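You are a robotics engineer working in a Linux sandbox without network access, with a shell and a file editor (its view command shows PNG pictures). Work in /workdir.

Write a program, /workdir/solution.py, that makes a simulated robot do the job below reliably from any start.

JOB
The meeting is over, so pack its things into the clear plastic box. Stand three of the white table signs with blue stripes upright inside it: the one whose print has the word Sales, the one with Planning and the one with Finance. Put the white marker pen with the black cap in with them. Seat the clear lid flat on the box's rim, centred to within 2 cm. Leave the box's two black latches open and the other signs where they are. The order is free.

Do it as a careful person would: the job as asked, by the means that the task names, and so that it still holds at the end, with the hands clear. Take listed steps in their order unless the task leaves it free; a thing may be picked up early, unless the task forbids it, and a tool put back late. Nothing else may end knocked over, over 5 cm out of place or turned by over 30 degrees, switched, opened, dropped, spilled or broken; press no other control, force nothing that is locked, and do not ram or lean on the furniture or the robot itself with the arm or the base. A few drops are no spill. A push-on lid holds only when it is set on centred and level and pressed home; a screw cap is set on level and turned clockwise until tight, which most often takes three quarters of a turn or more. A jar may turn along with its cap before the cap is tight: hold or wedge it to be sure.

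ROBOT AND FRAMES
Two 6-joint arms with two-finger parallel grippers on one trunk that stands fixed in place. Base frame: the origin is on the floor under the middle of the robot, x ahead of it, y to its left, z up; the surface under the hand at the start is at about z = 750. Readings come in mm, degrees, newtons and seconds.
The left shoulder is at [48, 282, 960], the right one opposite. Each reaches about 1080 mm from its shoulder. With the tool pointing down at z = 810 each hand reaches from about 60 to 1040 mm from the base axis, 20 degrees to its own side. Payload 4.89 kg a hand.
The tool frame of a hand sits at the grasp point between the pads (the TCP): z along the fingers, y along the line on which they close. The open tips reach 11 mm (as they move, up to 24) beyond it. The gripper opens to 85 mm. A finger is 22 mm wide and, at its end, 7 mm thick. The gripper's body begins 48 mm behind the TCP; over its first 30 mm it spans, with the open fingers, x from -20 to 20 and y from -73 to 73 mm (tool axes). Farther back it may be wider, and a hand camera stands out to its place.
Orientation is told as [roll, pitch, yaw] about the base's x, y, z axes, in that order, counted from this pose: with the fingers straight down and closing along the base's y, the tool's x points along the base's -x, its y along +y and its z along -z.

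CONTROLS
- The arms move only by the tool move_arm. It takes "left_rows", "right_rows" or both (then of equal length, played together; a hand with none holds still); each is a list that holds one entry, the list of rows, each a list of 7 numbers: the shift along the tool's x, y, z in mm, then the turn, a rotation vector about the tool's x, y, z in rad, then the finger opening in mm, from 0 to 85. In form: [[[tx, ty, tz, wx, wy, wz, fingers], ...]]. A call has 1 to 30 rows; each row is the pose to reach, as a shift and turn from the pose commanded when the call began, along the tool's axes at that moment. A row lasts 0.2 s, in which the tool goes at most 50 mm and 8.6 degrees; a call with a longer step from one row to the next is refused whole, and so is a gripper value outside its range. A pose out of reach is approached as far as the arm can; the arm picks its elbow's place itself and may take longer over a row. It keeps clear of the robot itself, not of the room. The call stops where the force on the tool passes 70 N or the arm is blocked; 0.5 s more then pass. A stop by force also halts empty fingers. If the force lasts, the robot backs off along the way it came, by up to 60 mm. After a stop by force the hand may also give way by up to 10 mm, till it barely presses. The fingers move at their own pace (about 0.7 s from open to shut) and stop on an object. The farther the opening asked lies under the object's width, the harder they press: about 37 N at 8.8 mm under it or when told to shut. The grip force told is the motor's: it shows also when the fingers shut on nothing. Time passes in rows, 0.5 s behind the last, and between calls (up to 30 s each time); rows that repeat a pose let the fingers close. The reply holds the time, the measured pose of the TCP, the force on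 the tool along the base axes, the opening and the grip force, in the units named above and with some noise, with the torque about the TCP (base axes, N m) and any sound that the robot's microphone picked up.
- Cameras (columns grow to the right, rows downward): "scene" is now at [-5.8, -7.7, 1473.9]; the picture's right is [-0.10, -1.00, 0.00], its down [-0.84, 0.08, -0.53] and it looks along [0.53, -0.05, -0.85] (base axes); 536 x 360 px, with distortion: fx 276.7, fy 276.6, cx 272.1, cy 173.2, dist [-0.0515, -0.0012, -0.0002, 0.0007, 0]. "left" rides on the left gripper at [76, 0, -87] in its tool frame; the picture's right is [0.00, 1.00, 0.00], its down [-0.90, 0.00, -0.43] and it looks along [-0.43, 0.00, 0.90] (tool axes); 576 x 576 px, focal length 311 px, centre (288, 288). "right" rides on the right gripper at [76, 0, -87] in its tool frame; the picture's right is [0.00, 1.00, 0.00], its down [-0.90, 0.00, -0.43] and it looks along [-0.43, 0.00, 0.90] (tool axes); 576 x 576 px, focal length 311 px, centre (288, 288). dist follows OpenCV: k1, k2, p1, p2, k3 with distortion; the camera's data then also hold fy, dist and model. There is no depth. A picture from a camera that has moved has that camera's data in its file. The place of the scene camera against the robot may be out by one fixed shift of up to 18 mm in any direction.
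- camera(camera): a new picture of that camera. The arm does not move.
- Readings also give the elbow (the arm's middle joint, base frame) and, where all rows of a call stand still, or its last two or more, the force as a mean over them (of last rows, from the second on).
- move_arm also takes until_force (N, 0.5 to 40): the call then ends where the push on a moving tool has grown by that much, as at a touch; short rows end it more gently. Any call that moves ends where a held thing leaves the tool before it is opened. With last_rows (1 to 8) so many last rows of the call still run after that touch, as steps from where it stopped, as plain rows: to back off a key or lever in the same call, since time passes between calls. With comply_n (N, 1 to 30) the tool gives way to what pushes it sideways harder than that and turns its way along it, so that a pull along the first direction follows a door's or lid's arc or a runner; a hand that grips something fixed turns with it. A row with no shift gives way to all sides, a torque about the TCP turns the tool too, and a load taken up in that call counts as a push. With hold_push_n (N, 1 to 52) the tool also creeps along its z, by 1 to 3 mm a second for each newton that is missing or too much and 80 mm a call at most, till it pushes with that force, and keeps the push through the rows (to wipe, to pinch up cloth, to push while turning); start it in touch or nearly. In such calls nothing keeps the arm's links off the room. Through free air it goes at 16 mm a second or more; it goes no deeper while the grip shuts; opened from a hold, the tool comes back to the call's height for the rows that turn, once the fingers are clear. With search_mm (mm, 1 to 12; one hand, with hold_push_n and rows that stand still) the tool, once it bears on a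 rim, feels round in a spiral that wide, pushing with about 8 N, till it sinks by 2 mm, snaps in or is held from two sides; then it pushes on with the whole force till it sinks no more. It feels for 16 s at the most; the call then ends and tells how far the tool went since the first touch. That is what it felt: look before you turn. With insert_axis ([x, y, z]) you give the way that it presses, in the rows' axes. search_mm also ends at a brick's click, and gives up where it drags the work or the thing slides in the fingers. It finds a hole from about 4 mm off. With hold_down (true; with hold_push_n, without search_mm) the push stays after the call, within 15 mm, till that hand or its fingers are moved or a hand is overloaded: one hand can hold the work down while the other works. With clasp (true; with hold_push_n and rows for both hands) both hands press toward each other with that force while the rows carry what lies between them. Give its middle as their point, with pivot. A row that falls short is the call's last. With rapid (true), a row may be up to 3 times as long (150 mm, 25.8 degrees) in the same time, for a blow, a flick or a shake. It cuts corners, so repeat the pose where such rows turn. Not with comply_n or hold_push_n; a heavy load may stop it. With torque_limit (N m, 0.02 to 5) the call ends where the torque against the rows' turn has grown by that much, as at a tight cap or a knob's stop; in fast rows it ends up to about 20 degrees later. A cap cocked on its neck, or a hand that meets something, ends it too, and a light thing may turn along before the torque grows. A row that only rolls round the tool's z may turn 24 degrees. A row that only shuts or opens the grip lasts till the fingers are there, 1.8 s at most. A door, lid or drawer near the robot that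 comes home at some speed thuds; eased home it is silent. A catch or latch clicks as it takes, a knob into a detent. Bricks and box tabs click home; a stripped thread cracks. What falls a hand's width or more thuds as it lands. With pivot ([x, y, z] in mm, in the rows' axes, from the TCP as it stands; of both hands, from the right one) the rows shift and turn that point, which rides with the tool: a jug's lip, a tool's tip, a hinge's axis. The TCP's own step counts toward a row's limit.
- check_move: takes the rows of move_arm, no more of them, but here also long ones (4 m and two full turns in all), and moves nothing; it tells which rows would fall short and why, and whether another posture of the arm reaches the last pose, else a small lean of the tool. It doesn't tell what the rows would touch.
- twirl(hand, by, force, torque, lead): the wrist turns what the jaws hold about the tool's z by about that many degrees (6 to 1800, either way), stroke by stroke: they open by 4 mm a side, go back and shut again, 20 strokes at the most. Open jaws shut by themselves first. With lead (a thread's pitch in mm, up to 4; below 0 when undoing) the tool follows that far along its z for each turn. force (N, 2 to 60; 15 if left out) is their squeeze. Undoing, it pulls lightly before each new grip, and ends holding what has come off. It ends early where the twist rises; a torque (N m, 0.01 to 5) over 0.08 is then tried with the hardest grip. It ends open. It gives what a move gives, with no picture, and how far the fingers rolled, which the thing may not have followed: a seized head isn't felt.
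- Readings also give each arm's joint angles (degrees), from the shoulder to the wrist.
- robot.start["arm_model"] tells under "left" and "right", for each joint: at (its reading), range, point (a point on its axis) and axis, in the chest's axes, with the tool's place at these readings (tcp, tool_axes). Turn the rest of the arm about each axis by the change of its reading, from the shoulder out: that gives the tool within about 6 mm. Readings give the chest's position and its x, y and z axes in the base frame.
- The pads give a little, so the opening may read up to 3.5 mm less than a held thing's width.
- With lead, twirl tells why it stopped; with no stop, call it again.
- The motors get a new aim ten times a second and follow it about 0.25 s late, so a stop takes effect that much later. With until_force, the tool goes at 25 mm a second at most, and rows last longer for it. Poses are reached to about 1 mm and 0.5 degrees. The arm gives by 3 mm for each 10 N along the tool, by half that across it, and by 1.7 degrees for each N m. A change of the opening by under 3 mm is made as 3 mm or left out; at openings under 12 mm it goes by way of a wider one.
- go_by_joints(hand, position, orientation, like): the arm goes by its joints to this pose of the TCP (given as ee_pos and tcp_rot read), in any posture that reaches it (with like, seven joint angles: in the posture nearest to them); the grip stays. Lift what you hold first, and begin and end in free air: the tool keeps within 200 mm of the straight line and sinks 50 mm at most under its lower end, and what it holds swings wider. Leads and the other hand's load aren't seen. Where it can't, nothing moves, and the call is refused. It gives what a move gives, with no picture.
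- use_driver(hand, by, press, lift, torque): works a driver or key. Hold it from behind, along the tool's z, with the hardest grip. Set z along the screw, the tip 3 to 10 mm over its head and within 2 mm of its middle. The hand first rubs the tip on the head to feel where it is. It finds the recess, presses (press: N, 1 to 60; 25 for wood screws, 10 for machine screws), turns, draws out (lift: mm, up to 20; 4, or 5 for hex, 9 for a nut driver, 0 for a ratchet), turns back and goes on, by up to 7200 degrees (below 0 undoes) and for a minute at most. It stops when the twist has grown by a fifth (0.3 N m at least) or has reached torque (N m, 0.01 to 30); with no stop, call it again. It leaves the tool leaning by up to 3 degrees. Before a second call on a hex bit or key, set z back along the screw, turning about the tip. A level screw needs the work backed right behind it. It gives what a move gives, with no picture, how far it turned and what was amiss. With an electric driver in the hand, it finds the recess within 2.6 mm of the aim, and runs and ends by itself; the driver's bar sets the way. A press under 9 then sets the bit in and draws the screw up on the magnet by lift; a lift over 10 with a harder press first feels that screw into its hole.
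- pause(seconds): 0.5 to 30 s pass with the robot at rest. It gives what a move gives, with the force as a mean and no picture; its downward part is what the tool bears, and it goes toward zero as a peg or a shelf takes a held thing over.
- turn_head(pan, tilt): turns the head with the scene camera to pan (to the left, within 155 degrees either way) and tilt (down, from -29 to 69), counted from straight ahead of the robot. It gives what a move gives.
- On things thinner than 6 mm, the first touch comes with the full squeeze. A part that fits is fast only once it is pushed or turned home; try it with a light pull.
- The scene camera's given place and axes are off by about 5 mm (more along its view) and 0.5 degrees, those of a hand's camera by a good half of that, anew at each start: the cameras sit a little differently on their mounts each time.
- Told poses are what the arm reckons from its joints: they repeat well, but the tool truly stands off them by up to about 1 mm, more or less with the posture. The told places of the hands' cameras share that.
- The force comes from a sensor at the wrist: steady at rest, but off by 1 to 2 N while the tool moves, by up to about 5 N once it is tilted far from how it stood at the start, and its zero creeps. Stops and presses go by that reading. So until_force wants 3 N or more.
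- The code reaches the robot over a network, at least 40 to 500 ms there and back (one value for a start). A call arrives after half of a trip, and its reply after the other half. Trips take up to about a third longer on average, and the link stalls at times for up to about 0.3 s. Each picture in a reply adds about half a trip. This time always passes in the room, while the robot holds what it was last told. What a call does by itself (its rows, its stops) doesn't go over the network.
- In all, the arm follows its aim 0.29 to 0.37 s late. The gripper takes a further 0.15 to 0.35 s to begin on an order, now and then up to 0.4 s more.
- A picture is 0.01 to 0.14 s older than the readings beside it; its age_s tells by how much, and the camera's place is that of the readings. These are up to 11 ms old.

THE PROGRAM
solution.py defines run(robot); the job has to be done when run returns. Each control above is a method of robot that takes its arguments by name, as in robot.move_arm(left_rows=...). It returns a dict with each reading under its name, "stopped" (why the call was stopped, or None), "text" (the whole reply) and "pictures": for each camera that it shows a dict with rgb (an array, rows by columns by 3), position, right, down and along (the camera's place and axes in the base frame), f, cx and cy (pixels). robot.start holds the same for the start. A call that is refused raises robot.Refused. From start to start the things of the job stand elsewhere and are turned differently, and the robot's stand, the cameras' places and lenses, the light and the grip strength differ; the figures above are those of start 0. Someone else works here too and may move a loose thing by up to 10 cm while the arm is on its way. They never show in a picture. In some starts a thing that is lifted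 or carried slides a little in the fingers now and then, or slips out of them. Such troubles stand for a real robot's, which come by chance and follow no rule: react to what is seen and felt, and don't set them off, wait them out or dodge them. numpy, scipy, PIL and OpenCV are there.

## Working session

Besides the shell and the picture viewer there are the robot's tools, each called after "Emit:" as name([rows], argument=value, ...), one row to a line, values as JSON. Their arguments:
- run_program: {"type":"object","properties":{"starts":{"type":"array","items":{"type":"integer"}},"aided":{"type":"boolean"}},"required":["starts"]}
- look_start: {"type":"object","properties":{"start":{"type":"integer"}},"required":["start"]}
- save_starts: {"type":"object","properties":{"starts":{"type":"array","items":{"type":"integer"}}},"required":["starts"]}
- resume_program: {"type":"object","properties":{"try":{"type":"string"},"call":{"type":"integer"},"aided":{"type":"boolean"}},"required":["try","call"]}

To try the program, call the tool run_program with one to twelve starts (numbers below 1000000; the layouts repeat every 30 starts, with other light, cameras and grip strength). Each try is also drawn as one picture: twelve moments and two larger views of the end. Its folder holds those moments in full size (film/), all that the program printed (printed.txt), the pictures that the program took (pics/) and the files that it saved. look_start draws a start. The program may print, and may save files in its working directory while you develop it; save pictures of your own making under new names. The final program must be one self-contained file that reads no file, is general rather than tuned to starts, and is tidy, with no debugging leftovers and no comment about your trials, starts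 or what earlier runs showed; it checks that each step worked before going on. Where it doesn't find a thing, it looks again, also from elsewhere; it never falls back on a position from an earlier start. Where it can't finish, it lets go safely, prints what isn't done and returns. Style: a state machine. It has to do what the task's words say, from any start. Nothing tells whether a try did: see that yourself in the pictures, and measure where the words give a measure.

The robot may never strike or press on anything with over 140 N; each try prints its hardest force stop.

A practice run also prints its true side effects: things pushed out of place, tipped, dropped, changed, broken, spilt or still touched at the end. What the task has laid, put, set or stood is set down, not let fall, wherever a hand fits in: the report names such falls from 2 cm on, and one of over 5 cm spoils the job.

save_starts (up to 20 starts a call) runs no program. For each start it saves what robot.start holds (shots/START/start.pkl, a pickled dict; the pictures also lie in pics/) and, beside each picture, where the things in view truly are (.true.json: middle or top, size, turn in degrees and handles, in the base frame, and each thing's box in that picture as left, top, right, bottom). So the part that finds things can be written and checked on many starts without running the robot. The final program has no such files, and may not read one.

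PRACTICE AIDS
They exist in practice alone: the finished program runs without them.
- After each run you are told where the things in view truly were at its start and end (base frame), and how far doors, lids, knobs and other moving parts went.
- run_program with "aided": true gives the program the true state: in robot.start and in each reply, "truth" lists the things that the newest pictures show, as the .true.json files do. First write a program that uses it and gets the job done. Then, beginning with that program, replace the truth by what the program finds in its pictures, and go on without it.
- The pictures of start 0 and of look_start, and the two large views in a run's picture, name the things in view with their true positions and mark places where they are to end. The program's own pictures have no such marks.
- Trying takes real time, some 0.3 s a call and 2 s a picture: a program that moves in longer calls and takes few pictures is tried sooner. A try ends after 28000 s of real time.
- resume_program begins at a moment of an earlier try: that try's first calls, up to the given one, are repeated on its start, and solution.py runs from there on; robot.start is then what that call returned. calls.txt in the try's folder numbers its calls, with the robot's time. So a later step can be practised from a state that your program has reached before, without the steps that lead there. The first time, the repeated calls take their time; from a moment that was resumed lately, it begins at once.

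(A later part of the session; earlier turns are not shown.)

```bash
        out.append(f'{name}:{plan.arm.name[0]} s{loc[0,3]:.0f} r{plan.grasp[3]:.0f} p{plan.grasp[4]:.0f} e{len(plan.exit)} c{P.clearance(plan.arm,plan.grasp,plan.opening,obj[name])[0]:.0f} ({time.time()-t0:.1f})')
        obj[name].frame=plan.goal
        if 'sign' in name: free.remove(round((inverse(bf)@plan.goal)[1,3]/SIGN_SPACING))
    print(s,' | '.join(out))
E
python3 dev/fake.py $(seq 0 29)
```

```text
0 pen:l s0 r-8 p-0 e2 c24 (0.6) | sign2:l s0 r0 p-0 e2 c28 (0.5) | sign0:r s-0 r-10 p-0 e4 c12 (0.7) | sign1:r s-3 r0 p-15 e2 c27 (0.2) | lid:r s0 r0 p-0 e2 c31 (0.1)
1 pen:l s-23 r0 p15 e4 c26 (0.6) | sign2:l s0 r0 p-0 e2 c28 (3.1) | sign0:r s-60 r26 p-0 e4 c15 (0.2) | sign1:r s-0 r0 p-0 e2 c28 (0.6) | lid:r s0 r0 p-0 e2 c31 (0.1)
2 pen:NONE(0.7) | sign2:l s0 r0 p-0 e2 c28 (0.2) | sign0:r s80 r10 p-0 e4 c11 (19.5) | sign1:r s0 r0 p-0 e2 c28 (0.8) | lid:r s0 r0 p-0 e2 c31 (0.1)
3 pen:l s0 r0 p-0 e2 c28 (0.3) | sign2:l s0 r0 p-0 e2 c28 (2.9) | sign0:r s-30 r18 p-0 e4 c16 (0.3) | sign1:r s0 r0 p-0 e2 c28 (0.2) | lid:r s0 r0 p-0 e2 c31 (0.1)
4 pen:l s0 r-19 p-0 e2 c18 (0.8) | sign2:l s0 r0 p-0 e2 c28 (0.3) | sign0:r s0 r0 p-0 e2 c28 (0.3) | sign1:r s-0 r0 p-0 e2 c28 (0.2) | lid:r s0 r0 p-0 e2 c31 (0.1)
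5 pen:l s0 r0 p-0 e2 c20 (0.3) | sign2:l s0 r0 p-0 e2 c28 (0.9) | sign0:r s-30 r0 p-0 e4 c14 (4.7) | sign1:r s0 r0 p-0 e2 c28 (0.8) | lid:r s0 r0 p-0 e2 c27 (0.9)
6 pen:l s0 r0 p-0 e2 c28 (0.3) | sign2:l s0 r0 p-0 e2 c28 (1.0) | sign0:r s30 r10 p-0 e4 c18 (0.8) | sign1:r s-0 r0 p-0 e2 c28 (0.7) | lid:r s0 r0 p-0 e2 c31 (0.1)
7 pen:l s0 r0 p-0 e2 c20 (0.6) | sign2:l s0 r0 p-0 e2 c14 (1.0) | sign0:r s0 r10 p0 e4 c16 (4.1) | sign1:r s-0 r0 p-0 e2 c28 (3.0) | lid:r s0 r0 p-0 e2 c31 (0.1)
8 pen:l s0 r-8 p-0 e2 c15 (0.8) | sign2:l s0 r0 p-0 e2 c28 (0.9) | sign0:r s30 r18 p0 e4 c16 (4.0) | sign1:r s0 r0 p-0 e2 c28 (0.9) | lid:r s0 r0 p-0 e2 c31 (0.1)
9 pen:l s0 r-14 p-0 e2 c17 (0.3) | sign2:r s0 r0 p-0 e2 c28 (0.8) | sign0:r s-3 r0 p-15 e4 c18 (0.3) | sign1:r s0 r0 p-0 e2 c28 (1.0) | lid:r s0 r0 p-0 e2 c31 (0.1)
10 pen:l s0 r0 p-0 e2 c20 (0.3) | sign2:l s0 r0 p-0 e2 c28 (0.9) | sign0:l s-0 r-26 p-0 e4 c18 (0.5) | sign1:r s0 r0 p-0 e2 c28 (3.1) | lid:r s0 r0 p-0 e4 c30 (0.1)
11 pen:l s0 r0 p-0 e2 c20 (0.3) | sign2:l s0 r0 p-0 e2 c19 (0.3) | sign0:r s-83 r10 p-15 e4 c18 (0.3) | sign1:r s0 r0 p-0 e2 c28 (0.1) | lid:r s0 r0 p-0 e2 c31 (0.0)
12 pen:l s0 r0 p-0 e2 c20 (0.5) | sign2:l s0 r0 p-0 e2 c28 (3.1) | sign0:r s30 r18 p0 e4 c13 (4.2) | sign1:r s0 r0 p-0 e2 c28 (2.9) | lid:r s0 r0 p-0 e2 c31 (0.0)
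13 pen:l s0 r0 p-0 e2 c20 (0.7) | sign2:l s0 r0 p-0 e2 c28 (0.8) | sign0:r s-3 r0 p-15 e4 c18 (0.2) | sign1:r s0 r0 p-0 e2 c28 (0.6) | lid:r s0 r0 p-0 e2 c31 (0.8)
14 pen:l s0 r0 p-0 e2 c20 (0.5) | sign2:l s0 r0 p-0 e2 c28 (0.9) | sign0:r s0 r0 p-0 e2 c19 (3.6) | sign1:r s0 r0 p-0 e2 c28 (0.2) | lid:r s0 r0 p-0 e2 c31 (0.9)
15 pen:l s0 r-8 p-0 e2 c15 (1.8) | sign2:l s0 r0 p-0 e2 c28 (0.4) | sign0:r s-3 r0 p-15 e4 c18 (0.3) | sign1:r s0 r0 p-0 e2 c28 (0.9) | lid:r s0 r0 p-0 e2 c22 (0.9)
16 pen:l s0 r0 p-0 e2 c28 (0.2) | sign2:l s-0 r0 p-0 e2 c28 (0.9) | sign0:r s0 r0 p-0 e2 c28 (3.7) | sign1:r s0 r0 p-0 e2 c28 (0.7) | lid:r s0 r0 p-0 e2 c31 (0.1)
17 pen:l s0 r0 p-0 e2 c20 (0.3) | sign2:l s0 r10 p0 e2 c15 (0.4) | sign0:r s-3 r0 p-15 e4 c18 (0.3) | sign1:r s0 r0 p-0 e2 c28 (2.7) | lid:r s0 r0 p-0 e2 c31 (0.1)
18 pen:l s0 r0 p-0 e2 c20 (0.6) | sign2:l s0 r0 p-0 e2 c28 (0.3) | sign0:r s30 r-18 p-0 e4 c18 (0.4) | sign1:r s-0 r0 p-0 e2 c28 (2.6) | lid:r s0 r0 p-0 e2 c23 (0.1)
19 pen:l s0 r0 p-0 e2 c28 (0.6) | sign2:l s0 r0 p-0 e2 c17 (0.4) | sign0:r s-3 r0 p-15 e4 c18 (0.3) | sign1:r s-0 r0 p-0 e2 c28 (0.9) | lid:r s0 r0 p-0 e2 c31 (0.1)
20 pen:l s0 r0 p-0 e2 c28 (0.3) | sign2:l s60 r10 p0 e4 c15 (3.5) | sign0:r s0 r0 p-0 e4 c12 (0.2) | sign1:r s-0 r0 p-0 e2 c28 (1.5) | lid:r s0 r0 p-0 e2 c31 (0.1)
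21 pen:l s0 r-19 p-0 e2 c7 (0.9) | sign2:l s-30 r0 p-0 e2 c18 (2.8) | sign0:NONE(0.2) | sign1:r s0 r0 p-0 e2 c28 (0.2) | lid:r s0 r0 p-0 e2 c31 (0.1)
22 pen:l s0 r0 p-0 e2 c28 (0.3) | sign2:l s0 r0 p-0 e2 c22 (0.3) | sign0:r s-0 r0 p-0 e2 c28 (0.8) | sign1:r s0 r0 p-0 e2 c28 (0.1) | lid:r s0 r0 p-0 e2 c31 (0.1)
23 pen:l s0 r-8 p-0 e2 c26 (1.9) | sign2:l s-0 r0 p-0 e2 c28 (1.0) | sign0:r s3 r0 p-15 e2 c27 (3.7) | sign1:r s3 r0 p15 e2 c27 (1.0) | lid:r s0 r0 p-0 e2 c31 (0.1)
24 pen:l s0 r0 p-0 e2 c20 (0.3) | sign2:l s0 r0 p-0 e2 c28 (3.1) | sign0:r s0 r18 p0 e4 c14 (2.7) | sign1:r s0 r0 p-0 e2 c28 (0.7) | lid:r s0 r0 p-0 e2 c25 (0.0)
25 pen:l s0 r0 p-0 e2 c20 (0.4) | sign2:l s0 r0 p-0 e2 c28 (0.7) | sign0:r s60 r0 p-0 e4 c16 (2.9) | sign1:r s-0 r0 p-0 e2 c28 (0.1) | lid:r s0 r0 p-0 e2 c31 (0.6)
26 pen:l s0 r0 p-0 e2 c28 (0.3) | sign2:l s0 r0 p-0 e2 c28 (0.7) | sign0:r s0 r10 p0 e4 c17 (3.6) | sign1:r s0 r0 p-0 e2 c28 (0.8) | lid:r s0 r0 p-0 e2 c31 (0.9)
27 pen:l s0 r0 p-0 e2 c28 (0.3) | sign2:l s0 r0 p-0 e2 c28 (0.3) | sign0:r s0 r0 p-0 e2 c28 (2.9) | sign1:r s-30 r0 p-0 e2 c28 (1.6) | lid:r s0 r0 p-0 e2 c31 (0.1)
28 pen:l s18 r-19 p-0 e2 c7 (6.8) | sign2:l s0 r0 p-0 e2 c28 (0.3) | sign0:r s-3 r0 p-15 e4 c18 (0.3) | sign1:r s0 r0 p-0 e2 c28 (0.9) | lid:r s0 r0 p-0 e2 c31 (0.9)
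29 pen:l s0 r0 p-0 e2 c20 (0.3) | sign2:l s-0 r0 p-0 e2 c28 (1.1) | sign0:r s-3 r0 p-15 e4 c18 (0.3) | sign1:r s-0 r0 p-0 e2 c28 (0.2) | lid:r s0 r0 p-0 e2 c31 (0.1)
```

```bash
cd /workdir && ls -la . src dev && cat src/p1_geom.py
```

```text
.:
total 72
drwxr-xr-x  9 agent agent  4096 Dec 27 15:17 .
drwxr-xr-x 22 root  root   4096 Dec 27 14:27 ..
drwxr-xr-x  2 agent agent  4096 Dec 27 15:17 dev
drwxr-xr-x  2 agent agent  4096 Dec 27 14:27 pics
drwxr-xr-x  8 agent agent  4096 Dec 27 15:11 runs
drwxr-xr-x 32 agent agent  4096 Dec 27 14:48 shots
-rw-r--r--  1 agent agent 33860 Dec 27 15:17 solution.py
drwxr-xr-x  2 agent agent  4096 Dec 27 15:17 src
drwxr-xr-x  3 agent agent  4096 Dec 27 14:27 start0
drwxr-xr-x  2 agent agent  4096 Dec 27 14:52 viz

dev:
total 56
drwxr-xr-x 2 agent agent 4096 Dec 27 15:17 .
drwxr-xr-x 9 agent agent 4096 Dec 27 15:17 ..
-rw-r--r-- 1 agent agent 5488 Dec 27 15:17 aided.py
-rw-r--r-- 1 agent agent 1637 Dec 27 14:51 e1.py
-rw-r--r-- 1 agent agent 1250 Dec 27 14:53 e2.py
-rw-r--r-- 1 agent agent 1974 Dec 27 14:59 e3.py
-rw-r--r-- 1 agent agent 2075 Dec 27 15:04 e4.py
-rw-r--r-- 1 agent agent 1476 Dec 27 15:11 e5.py
-rw-r--r-- 1 agent agent 1934 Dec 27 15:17 fake.py
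-rw-r--r-- 1 agent agent 2262 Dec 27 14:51 lib0.py
-rw-r--r-- 1 agent agent  432 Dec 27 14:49 list.py
-rw-r--r-- 1 agent agent  602 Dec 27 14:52 mont.py
-rw-r--r-- 1 agent agent 1812 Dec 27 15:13 vis0.py

src:
total 40
drwxr-xr-x 2 agent agent  4096 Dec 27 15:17 .
drwxr-xr-x 9 agent agent  4096 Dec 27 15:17 ..
-rw-r--r-- 1 agent agent  7969 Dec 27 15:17 p1_geom.py
-rw-r--r-- 1 agent agent  7972 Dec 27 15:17 p2_arm.py
-rw-r--r-- 1 agent agent 12431 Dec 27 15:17 p3_plan.py
"""Pack three named table signs and a marker pen into the clear box and seat its lid.

Lengths are in mm and angles in degrees, in the robot's base frame. A pose is
[x, y, z, roll, pitch, yaw] of a hand; a frame is a 4 x 4 matrix.
"""
import itertools
from dataclasses import dataclass, field

import cv2
import numpy as np
from scipy import ndimage, optimize
from scipy.spatial.transform import Rotation

# ---------------------------------------------------------------- sizes of the things

DESK = 750.0

SIGN_HALF, SIGN_FOOT, SIGN_TOP = 100.0, 25.0, 107.0
PEN_HALF, PEN_RADIUS = 67.0, 9.5
BOX_FLOOR, BOX_RIM = 4.0, 140.0
FLOOR_HALF, MOUTH_HALF, RIM_HALF = (154.0, 109.0), (175.0, 130.0), (194.0, 149.0)
LID_HALF, LID_TOP, LID_PANEL = (197.0, 152.0), 16.0, 6.0
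RIDGE_WIDTH = 29.0
LID_SEAT = 131.0
SHELF_RADIUS, SHELF_TOP = 100.0, 155.0
SCREEN_LOW, SCREEN_TOP = 145.0, 323.0

# ---------------------------------------------------------------- frames and solids

DOWN = np.diag([-1.0, 1.0, -1.0, 1.0])


def shift(x=0.0, y=0.0, z=0.0):
    frame = np.eye(4)
    frame[:3, 3] = x, y, z
    return frame


def turn(axis, degrees):
    frame = np.eye(4)
    i, j = {"x": (1, 2), "y": (2, 0), "z": (0, 1)}[axis]
    c, s = np.cos(np.radians(degrees)), np.sin(np.radians(degrees))
    frame[i, i], frame[i, j], frame[j, i], frame[j, j] = c, -s, s, c
    return frame


def standing(x, y, yaw, z=DESK):
    return shift(x, y, z) @ turn("z", yaw)


def inverse(frame):
    return np.linalg.inv(frame)


def apply(frame, points):
    return np.asarray(points, float) @ frame[:3, :3].T + frame[:3, 3]


def heading(frame):
    return float(np.degrees(np.arctan2(frame[1, 0], frame[0, 0])))


def lean(frame):
    return float(np.degrees(np.arccos(np.clip(frame[2, 2], -1, 1))))


def wrap(angle, period=360.0):
    return (angle + period / 2) % period - period / 2


def apart(a, b):
    """Level distance between the origins of two frames."""
    return float(np.linalg.norm(a[:2, 3] - b[:2, 3]))


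def frames_of(poses):
    poses = np.asarray(poses, float)
    flat = poses.reshape(-1, 6)
    frames = np.tile(np.eye(4), (len(flat), 1, 1))
    frames[:, :3, :3] = Rotation.from_euler("xyz", flat[:, 3:], degrees=True).as_matrix()
    frames[:, :3, 3] = flat[:, :3]
    return (frames @ DOWN).reshape(poses.shape[:-1] + (4, 4))


def pose_of(frame):
    r = frame @ DOWN
    angles = np.arctan2([r[2, 1], -r[2, 0], r[1, 0]], [r[2, 2], np.hypot(r[2, 1], r[2, 2]), r[0, 0]])
    return np.r_[frame[:3, 3], np.degrees(angles)]


def moved(pose, x=0.0, y=0.0, z=0.0):
    return pose + [x, y, z, 0, 0, 0]


def at_height(pose, z):
    return moved(pose, z=z - pose[2])


def backed(pose, distance):
    """The pose drawn back along its fingers."""
    return moved(pose, *(-distance * frames_of(pose)[:3, 2]))


def sample_path(poses, step, turn_step):
    """Poses along straight legs, the first given one left out."""
    out = []
    for a, b in zip(poses[:-1], poses[1:]):
        count = max(np.linalg.norm(b[:3] - a[:3]) / step, np.linalg.norm(b[3:] - a[3:]) / turn_step, 1)
        out.append(np.linspace(a, b, int(np.ceil(count)) + 1)[1:])
    return np.concatenate(out)


def outline_distance(x, y, half_x, half_y, corner):
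    """Signed distance from a rectangle with round corners."""
    dx, dy = np.abs(x) - half_x + corner, np.abs(y) - half_y + corner
    return np.hypot(np.maximum(dx, 0), np.maximum(dy, 0)) + np.minimum(np.maximum(dx, dy), 0) - corner


def extrude(level, z, low, high):
    """Signed distance from a prism, given that from its cross-section."""
    upright = np.maximum(low - z, z - high)
    return np.hypot(np.maximum(level, 0), np.maximum(upright, 0)) + np.minimum(np.maximum(level, upright), 0)


def block(p, half_x, half_y, low, high, corner=0.0):
    return extrude(outline_distance(p[:, 0], p[:, 1], half_x, half_y, corner), p[:, 2], low, high)


def sign_solid(p):
    return np.minimum(block(p, SIGN_HALF, 2.5, 0, SIGN_TOP), block(p, SIGN_HALF, SIGN_FOOT, 0, 4))


def pen_solid(p):
    return block(p, PEN_HALF, PEN_RADIUS + 1, 0, 2 * PEN_RADIUS + 2)


def lid_solid(p):
    return block(p, *LID_HALF, 0, LID_TOP, 35)


def box_solid(p):
    x, y, z = p.T
    flare = (MOUTH_HALF[0] - FLOOR_HALF[0]) * np.clip(z / 110, 0, 1)
    wall = outline_distance(x, y, FLOOR_HALF[0] + flare, FLOOR_HALF[1] + flare, 12 + flare)
    mouth = outline_distance(x, y, *MOUTH_HALF, 30)
    rim = outline_distance(x, y, *RIM_HALF, 35)
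    latch = outline_distance(np.abs(x) - 204, y, 18, 62, 4)
    lugs = outline_distance(np.abs(x) - 195, y, 12, 70, 2)
    return np.minimum.reduce([
        extrude(np.abs(wall - 2) - 2, z, 0, BOX_RIM),
        extrude(np.maximum(rim, -mouth), z, BOX_RIM - 14, BOX_RIM),
        extrude(latch, z, 88, 128),
        extrude(lugs, z, 115, BOX_RIM + 5)])


def screen_solid(p):
    """The origin lies under the middle of the panel's face, x along it and y toward the robot."""
    return np.minimum.reduce([
        block(p + [0, 13, 0], 410, 13, SCREEN_LOW - 12, SCREEN_TOP + 4),
        block(p + [80, 11, 0], 530, 21, SCREEN_LOW - 48, SCREEN_LOW - 6),
        block(p + [-428, 11, 0], 22, 21, 0, SCREEN_LOW),
        block(p + [575, 11, 0], 22, 21, 0, SCREEN_LOW)])


def shelf_solid(p):
    """The disc with the small things on it, and the tall canister at its back."""
    disc = np.hypot(p[:, 0], p[:, 1]) - SHELF_RADIUS
    canister = np.hypot(p[:, 0] - 50, p[:, 1] + 7) - 48
    return np.minimum(extrude(disc, p[:, 2], SHELF_TOP - 18, SHELF_TOP + 28),
                      extrude(canister, p[:, 2], SHELF_TOP, SHELF_TOP + 135))


def lattice(xs, ys, zs, radius):
    return np.array([(x, y, z, radius) for x in xs for y in ys for z in zs], float)


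def round_rectangle(half_x, half_y, corner, spacing):
    """Points along a rectangle with round corners, and their outward normals."""
    points, normals = [], []
    for k in range(4):
        long, short = (half_x, half_y) if k % 2 else (half_y, half_x)
        count = int(round(2 * (long - corner) / spacing))
        side = (np.arange(count) + 0.5) / count * 2 * (long - corner) - (long - corner)
        count = max(1, int(round(corner * np.pi / 2 / spacing)))
        angle = (np.arange(count) + 0.5) / count * np.pi / 2
        arc = np.c_[np.cos(angle), np.sin(angle)]
        quarter = turn("z", 90 * k)[:2, :2].T
        points += [np.c_[np.full(len(side), short), side] @ quarter,
                   (arc * corner + [short - corner, long - corner]) @ quarter]
        normals += [np.tile([1.0, 0.0], (len(side), 1)) @ quarter, arc @ quarter]
    return np.concatenate(points), np.concatenate(normals)


def _lid_balls():
    edge = round_rectangle(LID_HALF[0] - 8, LID_HALF[1] - 8, 28, 12)[0]
    return np.r_[np.c_[edge, np.full((len(edge), 2), 8.0)],
                 lattice(np.linspace(-160, 160, 11), np.linspace(-115, 115, 9), [8], 6)]


SOLIDS = {"sign": sign_solid, "pen": pen_solid, "lid": lid_solid, "box": box_solid,
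          "screen": screen_solid, "shelf": shelf_solid}
EXTENTS = {"sign": 150, "pen": 75, "lid": 250, "box": 290, "screen": 700, "shelf": 320}
_SIGN_STEPS = np.linspace(2 - SIGN_HALF, SIGN_HALF - 2, 15)
BALLS = {
    "sign": np.r_[lattice(_SIGN_STEPS, [0], np.linspace(15, SIGN_TOP - 2, 6), 2),
                  lattice(_SIGN_STEPS, [2 - SIGN_FOOT, 0, SIGN_FOOT - 2], [2], 2)],
    "pen": lattice(np.linspace(9 - PEN_HALF, PEN_HALF - 9, 13), [0], [PEN_RADIUS], PEN_RADIUS),
    "lid": _lid_balls()}


@dataclass(eq=False)
class Thing:
    """Something on the desk. Its frame lies under its middle, with x along its length."""
    kind: str
    frame: np.ndarray
    name: str = ""

    def distance(self, points):
        local = apply(inverse(self.frame), points)
        distance = np.linalg.norm(local, axis=1) - EXTENTS[self.kind]
        near = distance < 100
        distance[near] = SOLIDS[self.kind](local[near])
        return distance

    @property
    def place(self):
        return self.frame[:3, 3]
```

```bash
cd /workdir && cat src/p2_arm.py
```

```text
# ---------------------------------------------------------------- arms

TOOL_LENGTH, WRIST_LINK, WRIST_OFFSET, UPPER_ARM, FOREARM = 242.0, 100.0, 134.0, 425.0, 392.0
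WRIST_LIMIT = 168.0
OPEN = 85.0


class Setback(Exception):
    """A step did not go as it should."""


def tip_reach(opening):
    """How far the fingertips stand beyond the grasp point."""
    return float(np.sqrt(57.15 ** 2 - (opening / 2 - 4.9) ** 2) - 32.7)


def finger_balls(opening):
    half, tip = opening / 2, tip_reach(opening)
    return np.r_[lattice([-7, 0, 7], [-half - 4, half + 4], tip - np.array([4, 12, 20, 28, 36]), 4),
                 lattice([-5, 5], [-half - 8, half + 8], tip - np.array([20, 30]), 6)]


def hand_balls(opening, camera):
    """Balls that fill the gripper behind its pads, in the tool frame."""
    half, tip = opening / 2, tip_reach(opening)
    joint = np.array([half + 18, tip - 46])
    knuckle = np.array([np.interp(opening, [0, 30, 85], [53, 58, 64]),
                        np.interp(opening, [0, 30, 85], [-57, -62, -80])])
    links = np.r_[np.linspace(joint, knuckle, 6), np.linspace(knuckle, [30, -88], 4)[1:]]
    ring = [(27 * np.cos(a), 27 * np.sin(a), -108, 12) for a in np.arange(12) * np.pi / 6]
    return np.r_[[(x, side * y, z, 9) for y, z in links for x in (-9, 9) for side in (-1, 1)],
                 lattice([0], [-22, 0, 22], [-67, -88], 20), ring,
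                 lattice([0], [0], np.arange(-135, -230, -22), 41),
                 lattice([-41], [0], [-90, -105], 21),
                 [(*(camera + [8, 0, -10]), 22), (55, 0, -110, 11)]]


class Arm:
    """One arm: what it reads, where its links lie at a pose, and its moves."""

    def __init__(self, link, name):
        self.link, self.name = link, name
        self.side = 1 if name == "left" else -1
        start = link.last
        self.base = np.array(start["arm_model"][name]["point"][0]) + start["chest position"]
        picture = start["pictures"][name]
        self.opening = min(OPEN, self.width)
        self.aim = np.zeros(6)
        self.aim = self.pose
        self.mount = inverse(frames_of(self.aim)) @ camera_frame(picture)
        self.load = None
        self.hold = None

    @property
    def pose(self):
        pose = np.r_[self.link.last[self.name + "_ee_pos"], self.link.last[self.name + "_tcp_rot"]]
        pose[5] = self.aim[5] + wrap(pose[5] - self.aim[5])
        return pose

    @property
    def frame(self):
        return frames_of(self.pose)

    @property
    def width(self):
        return float(self.link.last[self.name + "_gripper_width"])

    @property
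    def force(self):
        return np.array(self.link.last[self.name + "_ft_force"], float)

    def links(self, frames):
        """Balls along the wrist and forearm at these frames, whether each is in reach, and the last joint."""
        axis = frames[:, :3, 2]
        wrist = frames[:, :3, 3] - TOOL_LENGTH * axis
        out = wrist - self.base
        radius = np.maximum(np.hypot(out[:, 0], out[:, 1]), WRIST_OFFSET + 1)
        swing = np.arctan2(out[:, 1], out[:, 0]) + self.side * np.arcsin(WRIST_OFFSET / radius)
        ahead = np.c_[np.cos(swing), np.sin(swing), np.zeros(len(swing))]
        across = np.c_[-ahead[:, 1], ahead[:, 0], ahead[:, 2]]
        link = np.cross(axis, across)
        bend = np.linalg.norm(link, axis=1)
        link /= np.maximum(bend, 1e-6)[:, None]
        knee = wrist - WRIST_LINK * link
        far, high = ((knee - self.base) * ahead).sum(1), knee[:, 2] - self.base[2]
        span = np.hypot(far, high)
        slope = np.arctan2(high, far) + np.arccos(np.clip(
            (UPPER_ARM ** 2 + span ** 2 - FOREARM ** 2) / (2 * UPPER_ARM * span), -1, 1))
        elbow = self.base + UPPER_ARM * (np.cos(slope)[:, None] * ahead + np.sin(slope)[:, None] * [0, 0, 1])
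        end = knee + self.side * WRIST_OFFSET * across
        tool_x = frames[:, :3, 0]
        twist = np.degrees(np.arctan2((np.cross(link, tool_x) * axis).sum(1), -(link * tool_x).sum(1)))
        reached = ((span < UPPER_ARM + FOREARM - 12) & (span > 150) & (far > 60) & (bend > 0.45)
                   & (np.abs(twist) < WRIST_LIMIT))
        centres = [wrist, wrist - 25 * axis, (wrist + knee) / 2, knee, knee - 25 * link, (knee + end) / 2, end]
        centres += [end + (elbow - end) * part for part in np.linspace(0.14, 1, 7)]
        return np.stack(centres, 1), reached, twist

    def unwound(self, pose):
        """The same pose, its yaw counted so that the way there keeps the last joint in its range."""
        here = self.aim
        twist = self.links(frames_of([here, pose]))[2]
        bearings = [np.degrees(np.arctan2(p[1] - self.base[1], p[0] - self.base[0])) for p in (here, pose)]
        yaw = here[5] + wrap(bearings[1] - bearings[0]) - (twist[1] - twist[0])
        return np.r_[pose[:5], yaw + wrap(pose[5] - yaw)]

    def body(self):
        """Balls that fill the hand and the arm as they stand."""
        frame = self.frame
        hand = hand_balls(self.opening, self.mount[:3, 3])
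        hand = np.r_[hand[hand[:, 3] > 15], lattice([0], [-45, 0, 45], [0, -45], 30)]
        links = self.links(frame[None])[0][0]
        return np.r_[np.c_[apply(frame, hand[:, :3]), hand[:, 3]], np.c_[links, np.full(len(links), 56.0)]]

    def play(self, poses, **options):
        """Go through the poses, one a row. Returns why the arm stopped early, if it did."""
        for first in range(0, len(poses), 30):
            part = poses[first:first + 30]
            steps = inverse(frames_of(self.aim)) @ frames_of(part)
            rows = np.c_[steps[:, :3, 3], Rotation.from_matrix(steps[:, :3, :3]).as_rotvec(),
                         np.full(len(part), self.opening)]
            stopped = self.link.call("move_arm", **{self.name + "_rows": [rows.tolist()]}, **options)["stopped"]
            self.aim = np.array(part[-1])
            if stopped:
                self.aim = part[np.argmin(np.linalg.norm(
                    np.c_[part[:, :3] - self.pose[:3], wrap(part[:, 3:] - self.pose[3:])], axis=1))]
                self.aim = self.pose
                return stopped
            error = self.pose - self.aim
            if np.linalg.norm(error[:3]) > 10 or np.linalg.norm(error[3:]) > 5:
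                self.aim = self.pose
                return "the pose was not reached"
        return None

    def follow(self, waypoints, step=42.0, turn_step=7.5):
        """Travel along the waypoints, easing in and out."""
        poses = sample_path([self.aim, *waypoints], step / 4, turn_step / 4)
        picks, index = [], -1
        while index < len(poses) - 1:
            left = len(poses) - 1 - index
            index += max(1, min(4, len(picks) + 1, (left + 1) // 2))
            picks.append(index)
        stopped = self.play(poses[picks])
        if stopped:
            raise Setback(f"the {self.name} arm stopped on its way: {stopped}")

    def feel(self, goal, force=4.0, step=4.0):
        """Creep toward the goal; True if something was touched before it."""
        return bool(self.play(sample_path([self.aim, goal], step, 1.0), until_force=force))

    def grip(self, opening):
        self.opening = opening
        self.play(np.array([self.aim, self.aim]))

    def preshape(self, opening):
        """Let the fingers go to this opening during the next move."""
        self.opening = opening


class Link:
    """The robot, with its newest readings."""

    def __init__(self, robot):
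        self.robot = robot
        self.last = dict(robot.start)

    def call(self, control, **arguments):
        try:
            reply = getattr(self.robot, control)(**arguments)
        except self.robot.Refused as refusal:
            raise Setback(f"{control} was refused: {refusal}") from refusal
        self.last.update(reply)
        return reply


def camera_frame(picture):
    frame = np.eye(4)
    frame[:3] = np.c_[picture["right"], picture["down"], picture["along"], picture["position"]]
    return frame
```

```bash
cd /workdir && cat src/p3_plan.py
```

```text
# ---------------------------------------------------------------- planning

MARGIN = 7.0
CARRY_HEIGHT = DESK + BOX_RIM + 28
SIGN_SPACING = 64.0


@dataclass
class Plan:
    """How one arm takes a thing and where it sets it down."""
    arm: Arm
    thing: Thing
    opening: float
    hover: np.ndarray
    grasp: np.ndarray
    hold: np.ndarray
    exit: list = field(default_factory=list)
    goal: np.ndarray = None


class Planner:
    """Chooses grips, places and ways that keep the arms and their loads clear of all that is known."""

    def __init__(self, arms, things):
        self.arms, self.things = arms, things

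    def gaps(self, balls, frames, things, desk=False):
        """For each frame, the least distance of the balls that ride on it from the things."""
        points = np.einsum("nij,mj->nmi", frames[:, :3, :3], balls[:, :3]) + frames[:, None, :3, 3]
        return self.point_gaps(points, balls[:, 3], things, desk)

    @staticmethod
    def point_gaps(points, radii, things, desk=False):
        flat = points.reshape(-1, 3)
        distance = flat[:, 2] - DESK if desk else np.full(len(flat), 500.0)
        for thing in things:
            distance = np.minimum(distance, thing.distance(flat))
        return (distance.reshape(points.shape[:2]) - radii).min(1)

    def clearance(self, arm, poses, opening, target=None, hold=None, crowd=False):
        """Free room at each pose, far below zero out of reach.

        The fingers may touch the target; with a hold, the target rides along with the hand.
        With crowd, the other arm counts as well.
        """
        frames = frames_of(np.atleast_2d(poses))
        others = [thing for thing in self.things if thing is not target]
        links, reached, _ = arm.links(frames)
        room = np.full(len(frames), -1000.0)
        frames, links = frames[reached], links[reached]
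        if not len(frames):
            return room
        hand = hand_balls(opening, arm.mount[:3, 3])
        gaps = [self.gaps(hand, frames, self.things if hold is None else others, desk=True),
                self.gaps(finger_balls(opening), frames, others),
                self.point_gaps(links, 56.0, others, desk=True)]
        if hold is not None:
            gaps.append(self.gaps(BALLS[target.kind], frames @ hold, others))
        if crowd:
            own = np.r_[hand[hand[:, 3] > 15], lattice([0], [-45, 0, 45], [0, -45], 30)]
            if hold is not None:
                load = BALLS[target.kind][::3]
                own = np.r_[own, np.c_[apply(hold, load[:, :3]), load[:, 3] + 10]]
            points = np.einsum("nij,mj->nmi", frames[:, :3, :3], own[:, :3]) + frames[:, None, :3, 3]
            points = np.concatenate([points, links], 1)
            radii = np.r_[own[:, 3], np.full(links.shape[1], 56.0)]
            body = self.partner(arm).body()
            between = np.linalg.norm(points[:, :, None] - body[:, :3], axis=3) - body[:, 3] - radii[:, None]
            gaps.append(between.min((1, 2)) - 25)
        room[reached] = np.minimum.reduce(gaps)
        return room

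    def partner(self, arm):
        return next(other for other in self.arms if other is not arm)

    def path_room(self, arm, waypoints, opening, target=None, hold=None, crowd=False):
        poses = np.r_[[waypoints[0]], sample_path(waypoints, 12, 4)]
        return self.clearance(arm, poses, opening, target, hold, crowd).min()

    def route(self, arm, goal, start=None, opening=None, target=None, hold=None, crowd=True):
        """Waypoints from the start to the goal, or None."""
        start = arm.aim if start is None else start
        opening = arm.opening if opening is None else opening
        ends = self.clearance(arm, [start, goal], opening, target, hold, crowd)
        if ends[1] < -2:
            return None
        wanted = min(20.0, ends[1] - 2, max(ends[0], -20) - 2)
        top = max(start[2], goal[2])
        middle = (start + goal) / 2
        ways = [[goal]]
        for height in top + np.array([0, 50, 110, 190]):
            up, over = at_height(start, height), at_height(goal, height)
            ways.append([up, over, goal])
            for back in (70, 170):
                ways.append([moved(up, x=-back), moved(over, x=-back), moved(goal, x=-back), goal])
                ways.append([moved(start, x=-back), moved(up, x=-back), over, goal])
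            for x in (480, 600):
                via = np.r_[x, arm.side * 220, height, middle[3:]]
                ways.append([up, via, over, goal])
        for way in ways:
            if self.path_room(arm, [start, *way], opening, target, hold, crowd) >= wanted:
                return way
        return None

    # ---- grips

    @staticmethod
    def sign_grips(sign):
        """Cost, opening, tool frame and the sign's frame in the closed hand, for pinches of the top edge."""
        for along, flip, pitch, roll in itertools.product(
                (0, -30, 30, -60, 60, -80, 80), (0, 180), (0, -15, 15, -30, 30, -42, 42),
                (0, -10, 10, -18, 18, -26, 26, -33, 33)):
            edge = shift(along, 0, SIGN_TOP - 15)
            hand = turn("z", flip) @ turn("y", pitch) @ DOWN @ shift(z=-10)
            cost = abs(along) / 12 + abs(pitch) / 8 + abs(roll) / 2.2
            yield (cost, 34.0, sign.frame @ edge @ turn("x", roll) @ hand, inverse(edge @ hand))

    @staticmethod
    def pen_grips(pen):
        for along, flip, pitch, roll, opening in itertools.product(
                (0, -18, 18, -36, 36, -50, 50), (0, 180), (0, -15, 15, -30, 30, -45, 45),
                (0, -8, 8, -14, 14, -19, 19), (34.0,)):
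            hand = turn("x", roll) @ turn("z", flip) @ turn("y", pitch) @ DOWN
            corners = [(x, side * (opening / 2 + 6), 0) for x in (-11, 11) for side in (-1, 1)]
            beyond = (PEN_RADIUS - 1.0 + apply(hand, corners)[:, 2].min()) / -hand[2, 2]
            local = shift(along, 0, PEN_RADIUS) @ hand @ shift(z=beyond - tip_reach(2 * PEN_RADIUS))
            cost = abs(along) / 9 + abs(pitch) / 7 + abs(roll) / 2.5
            yield cost, opening, pen.frame @ local, inverse(local)

    @staticmethod
    def lid_grips(lid):
        for side, flip, along in itertools.product((0, 90, 180, 270), (0, 180), (0, -30, 30)):
            edge = LID_HALF[0 if side % 180 else 1] - RIDGE_WIDTH / 2
            local = (turn("z", side) @ shift(along, edge, LID_PANEL + 1 + tip_reach(RIDGE_WIDTH))
                     @ turn("z", flip) @ DOWN)
            yield abs(along) / 5 + (12 if side % 180 else 0), 50.0, lid.frame @ local, inverse(local)

    def exits(self, plan):
        """Ways to bring the gripped thing up to carrying height, straight up first."""
        level = pose_of(plan.thing.frame @ inverse(plan.hold))
        level[5] = plan.grasp[5] + wrap(level[5] - plan.grasp[5])
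        rise = CARRY_HEIGHT + (30 if plan.thing.kind == "lid" else 0) - plan.thing.place[2]
        rise = max(rise, 45)
        yield [moved(level, z=25), moved(level, z=rise)]
        for distance, bearing in itertools.product((35, 70, 110), (180, 140, 220, 90, 270, 0)):
            x, y = distance * np.cos(np.radians(bearing)), distance * np.sin(np.radians(bearing))
            yield [moved(plan.grasp, x / 6, y / 6, 8), moved(plan.grasp, x / 2, y / 2, 24),
                   moved(level, x, y, 26), moved(level, x, y, rise)]

    def settings(self, arm, thing, hold, goals):
        """Cost, the goal, and the pose that sets the held thing down on it, for each way that is free."""
        options = []
        for cost, goal in goals:
            for flip, roll in itertools.product((0, 180), range(-36, 37, 9) if thing.kind == "pen" else (0,)):
                frame = goal @ turn("z", flip)
                if roll:
                    frame = frame @ shift(z=PEN_RADIUS) @ turn("x", roll) @ shift(z=-PEN_RADIUS)
                tool = frame @ inverse(hold)
                slant = abs(np.degrees(np.arcsin(tool[2, 1])))
                if slant < 20:
                    options.append((cost + slant / 5, goal, pose_of(tool)))
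        poses = np.array([option[2] for option in options])
        tops = poses + [0, 0, 1, 0, 0, 0] * np.array([[self.rise(thing, option[1])] for option in options])
        others = [other for other in self.things if other is not thing]
        room = np.minimum(self.clearance(arm, poses, 50.0 if thing.kind == "lid" else 30.0, thing, None
                                         if thing.kind == "lid" else hold),
                          self.clearance(arm, tops, 30.0, thing, hold) + (8 if thing.kind == "lid" else 0))
        if thing.kind == "lid":
            away = [other for other in others if other.kind != "box"]
            frames = frames_of(poses)
            room = np.minimum(self.gaps(hand_balls(50.0, arm.mount[:3, 3]), frames, away),
                              self.clearance(arm, tops, 50.0, thing, hold) + 14)
            room[~arm.links(frames)[1]] = -1000
        found = [(cost + self.tightness(free), goal, pose)
                 for (cost, goal, pose), free in zip(options, room) if free >= MARGIN - 2]
        return sorted(found, key=lambda option: option[0])

    @staticmethod
    def rise(thing, goal):
        """How far over its goal a thing arrives."""
        return 55.0 if thing.kind == "lid" else CARRY_HEIGHT - goal[2, 3]

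    @staticmethod
    def tightness(room):
        return 0.7 * max(0.0, 16 - room)

    def transfer(self, thing, goals, avoid=()):
        """The cheapest plan that takes the thing to one of the goals, or None."""
        grips = list(getattr(self, thing.kind + "_grips")(thing))
        poses = np.array([pose_of(grip[2]) for grip in grips])
        ranked = []
        for arm in self.arms:
            room = self.clearance(arm, poses, grips[0][1], thing)
            distance = np.linalg.norm(thing.place[:2] - arm.base[:2])
            ranked += [(grips[k][0] + self.tightness(room[k]) + distance / 150, k, arm)
                       for k in np.flatnonzero(room >= MARGIN)]
        ranked.sort(key=lambda entry: entry[0])
        best, best_cost = None, np.inf
        for cost, k, arm in ranked[:400]:
            if cost >= best_cost:
                break
            _, opening, _, hold = grips[k]
            settings = [s for s in self.settings(arm, thing, hold, goals) if cost + s[0] < best_cost]
            if not settings:
                continue
            plan = Plan(arm, thing, opening, None, arm.unwound(poses[k]), hold)
            if not self.add_approach(plan) or not self.add_exit(plan):
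                continue
            for extra, goal, pose in settings[:3]:
                if self.carry_way(arm, thing, hold, plan.exit[-1], goal, pose, crowd=False):
                    plan.goal, best, best_cost = goal, plan, cost + extra - 1.0
                    break
        return best

    def add_approach(self, plan):
        height = max(DESK + BOX_RIM + 55, plan.grasp[2] + 70) if plan.thing.kind == "sign" else plan.grasp[2] + 110
        rise = height - plan.grasp[2]
        slanted = backed(plan.grasp, rise / -frames_of(plan.grasp)[2, 2])
        for hover in (slanted, moved(plan.grasp, z=rise)):
            if self.path_room(plan.arm, [hover, plan.grasp], plan.opening, plan.thing) >= MARGIN - 1:
                plan.hover = hover
                return True
        return False

    def add_exit(self, plan):
        width = {"sign": 5.0, "pen": 2 * PEN_RADIUS, "lid": RIDGE_WIDTH}[plan.thing.kind]
        first = self.clearance(plan.arm, plan.grasp, width, plan.thing, plan.hold)[0]
        fallback, most = None, min(first, 0) - 3
        for way in self.exits(plan):
            room = self.clearance(plan.arm, sample_path([plan.grasp, *way], 10, 4), width, plan.thing, plan.hold)
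            if room.min() >= min(first - 1, 10) and room[len(room) // 2:].min() >= 10:
                plan.exit = way
                return True
            if room.min() > most and room[-1] >= MARGIN:
                fallback, most = way, room.min()
        plan.exit = fallback
        return fallback is not None

    def carry_way(self, arm, thing, hold, start, goal, setting, crowd=True):
        """Waypoints that bring the held thing over its goal, or None."""
        top = arm.unwound(moved(setting, z=self.rise(thing, goal)))
        width = {"sign": 5.0, "pen": 2 * PEN_RADIUS, "lid": RIDGE_WIDTH}[thing.kind]
        return self.route(arm, top, start, width, thing, hold, crowd)
```

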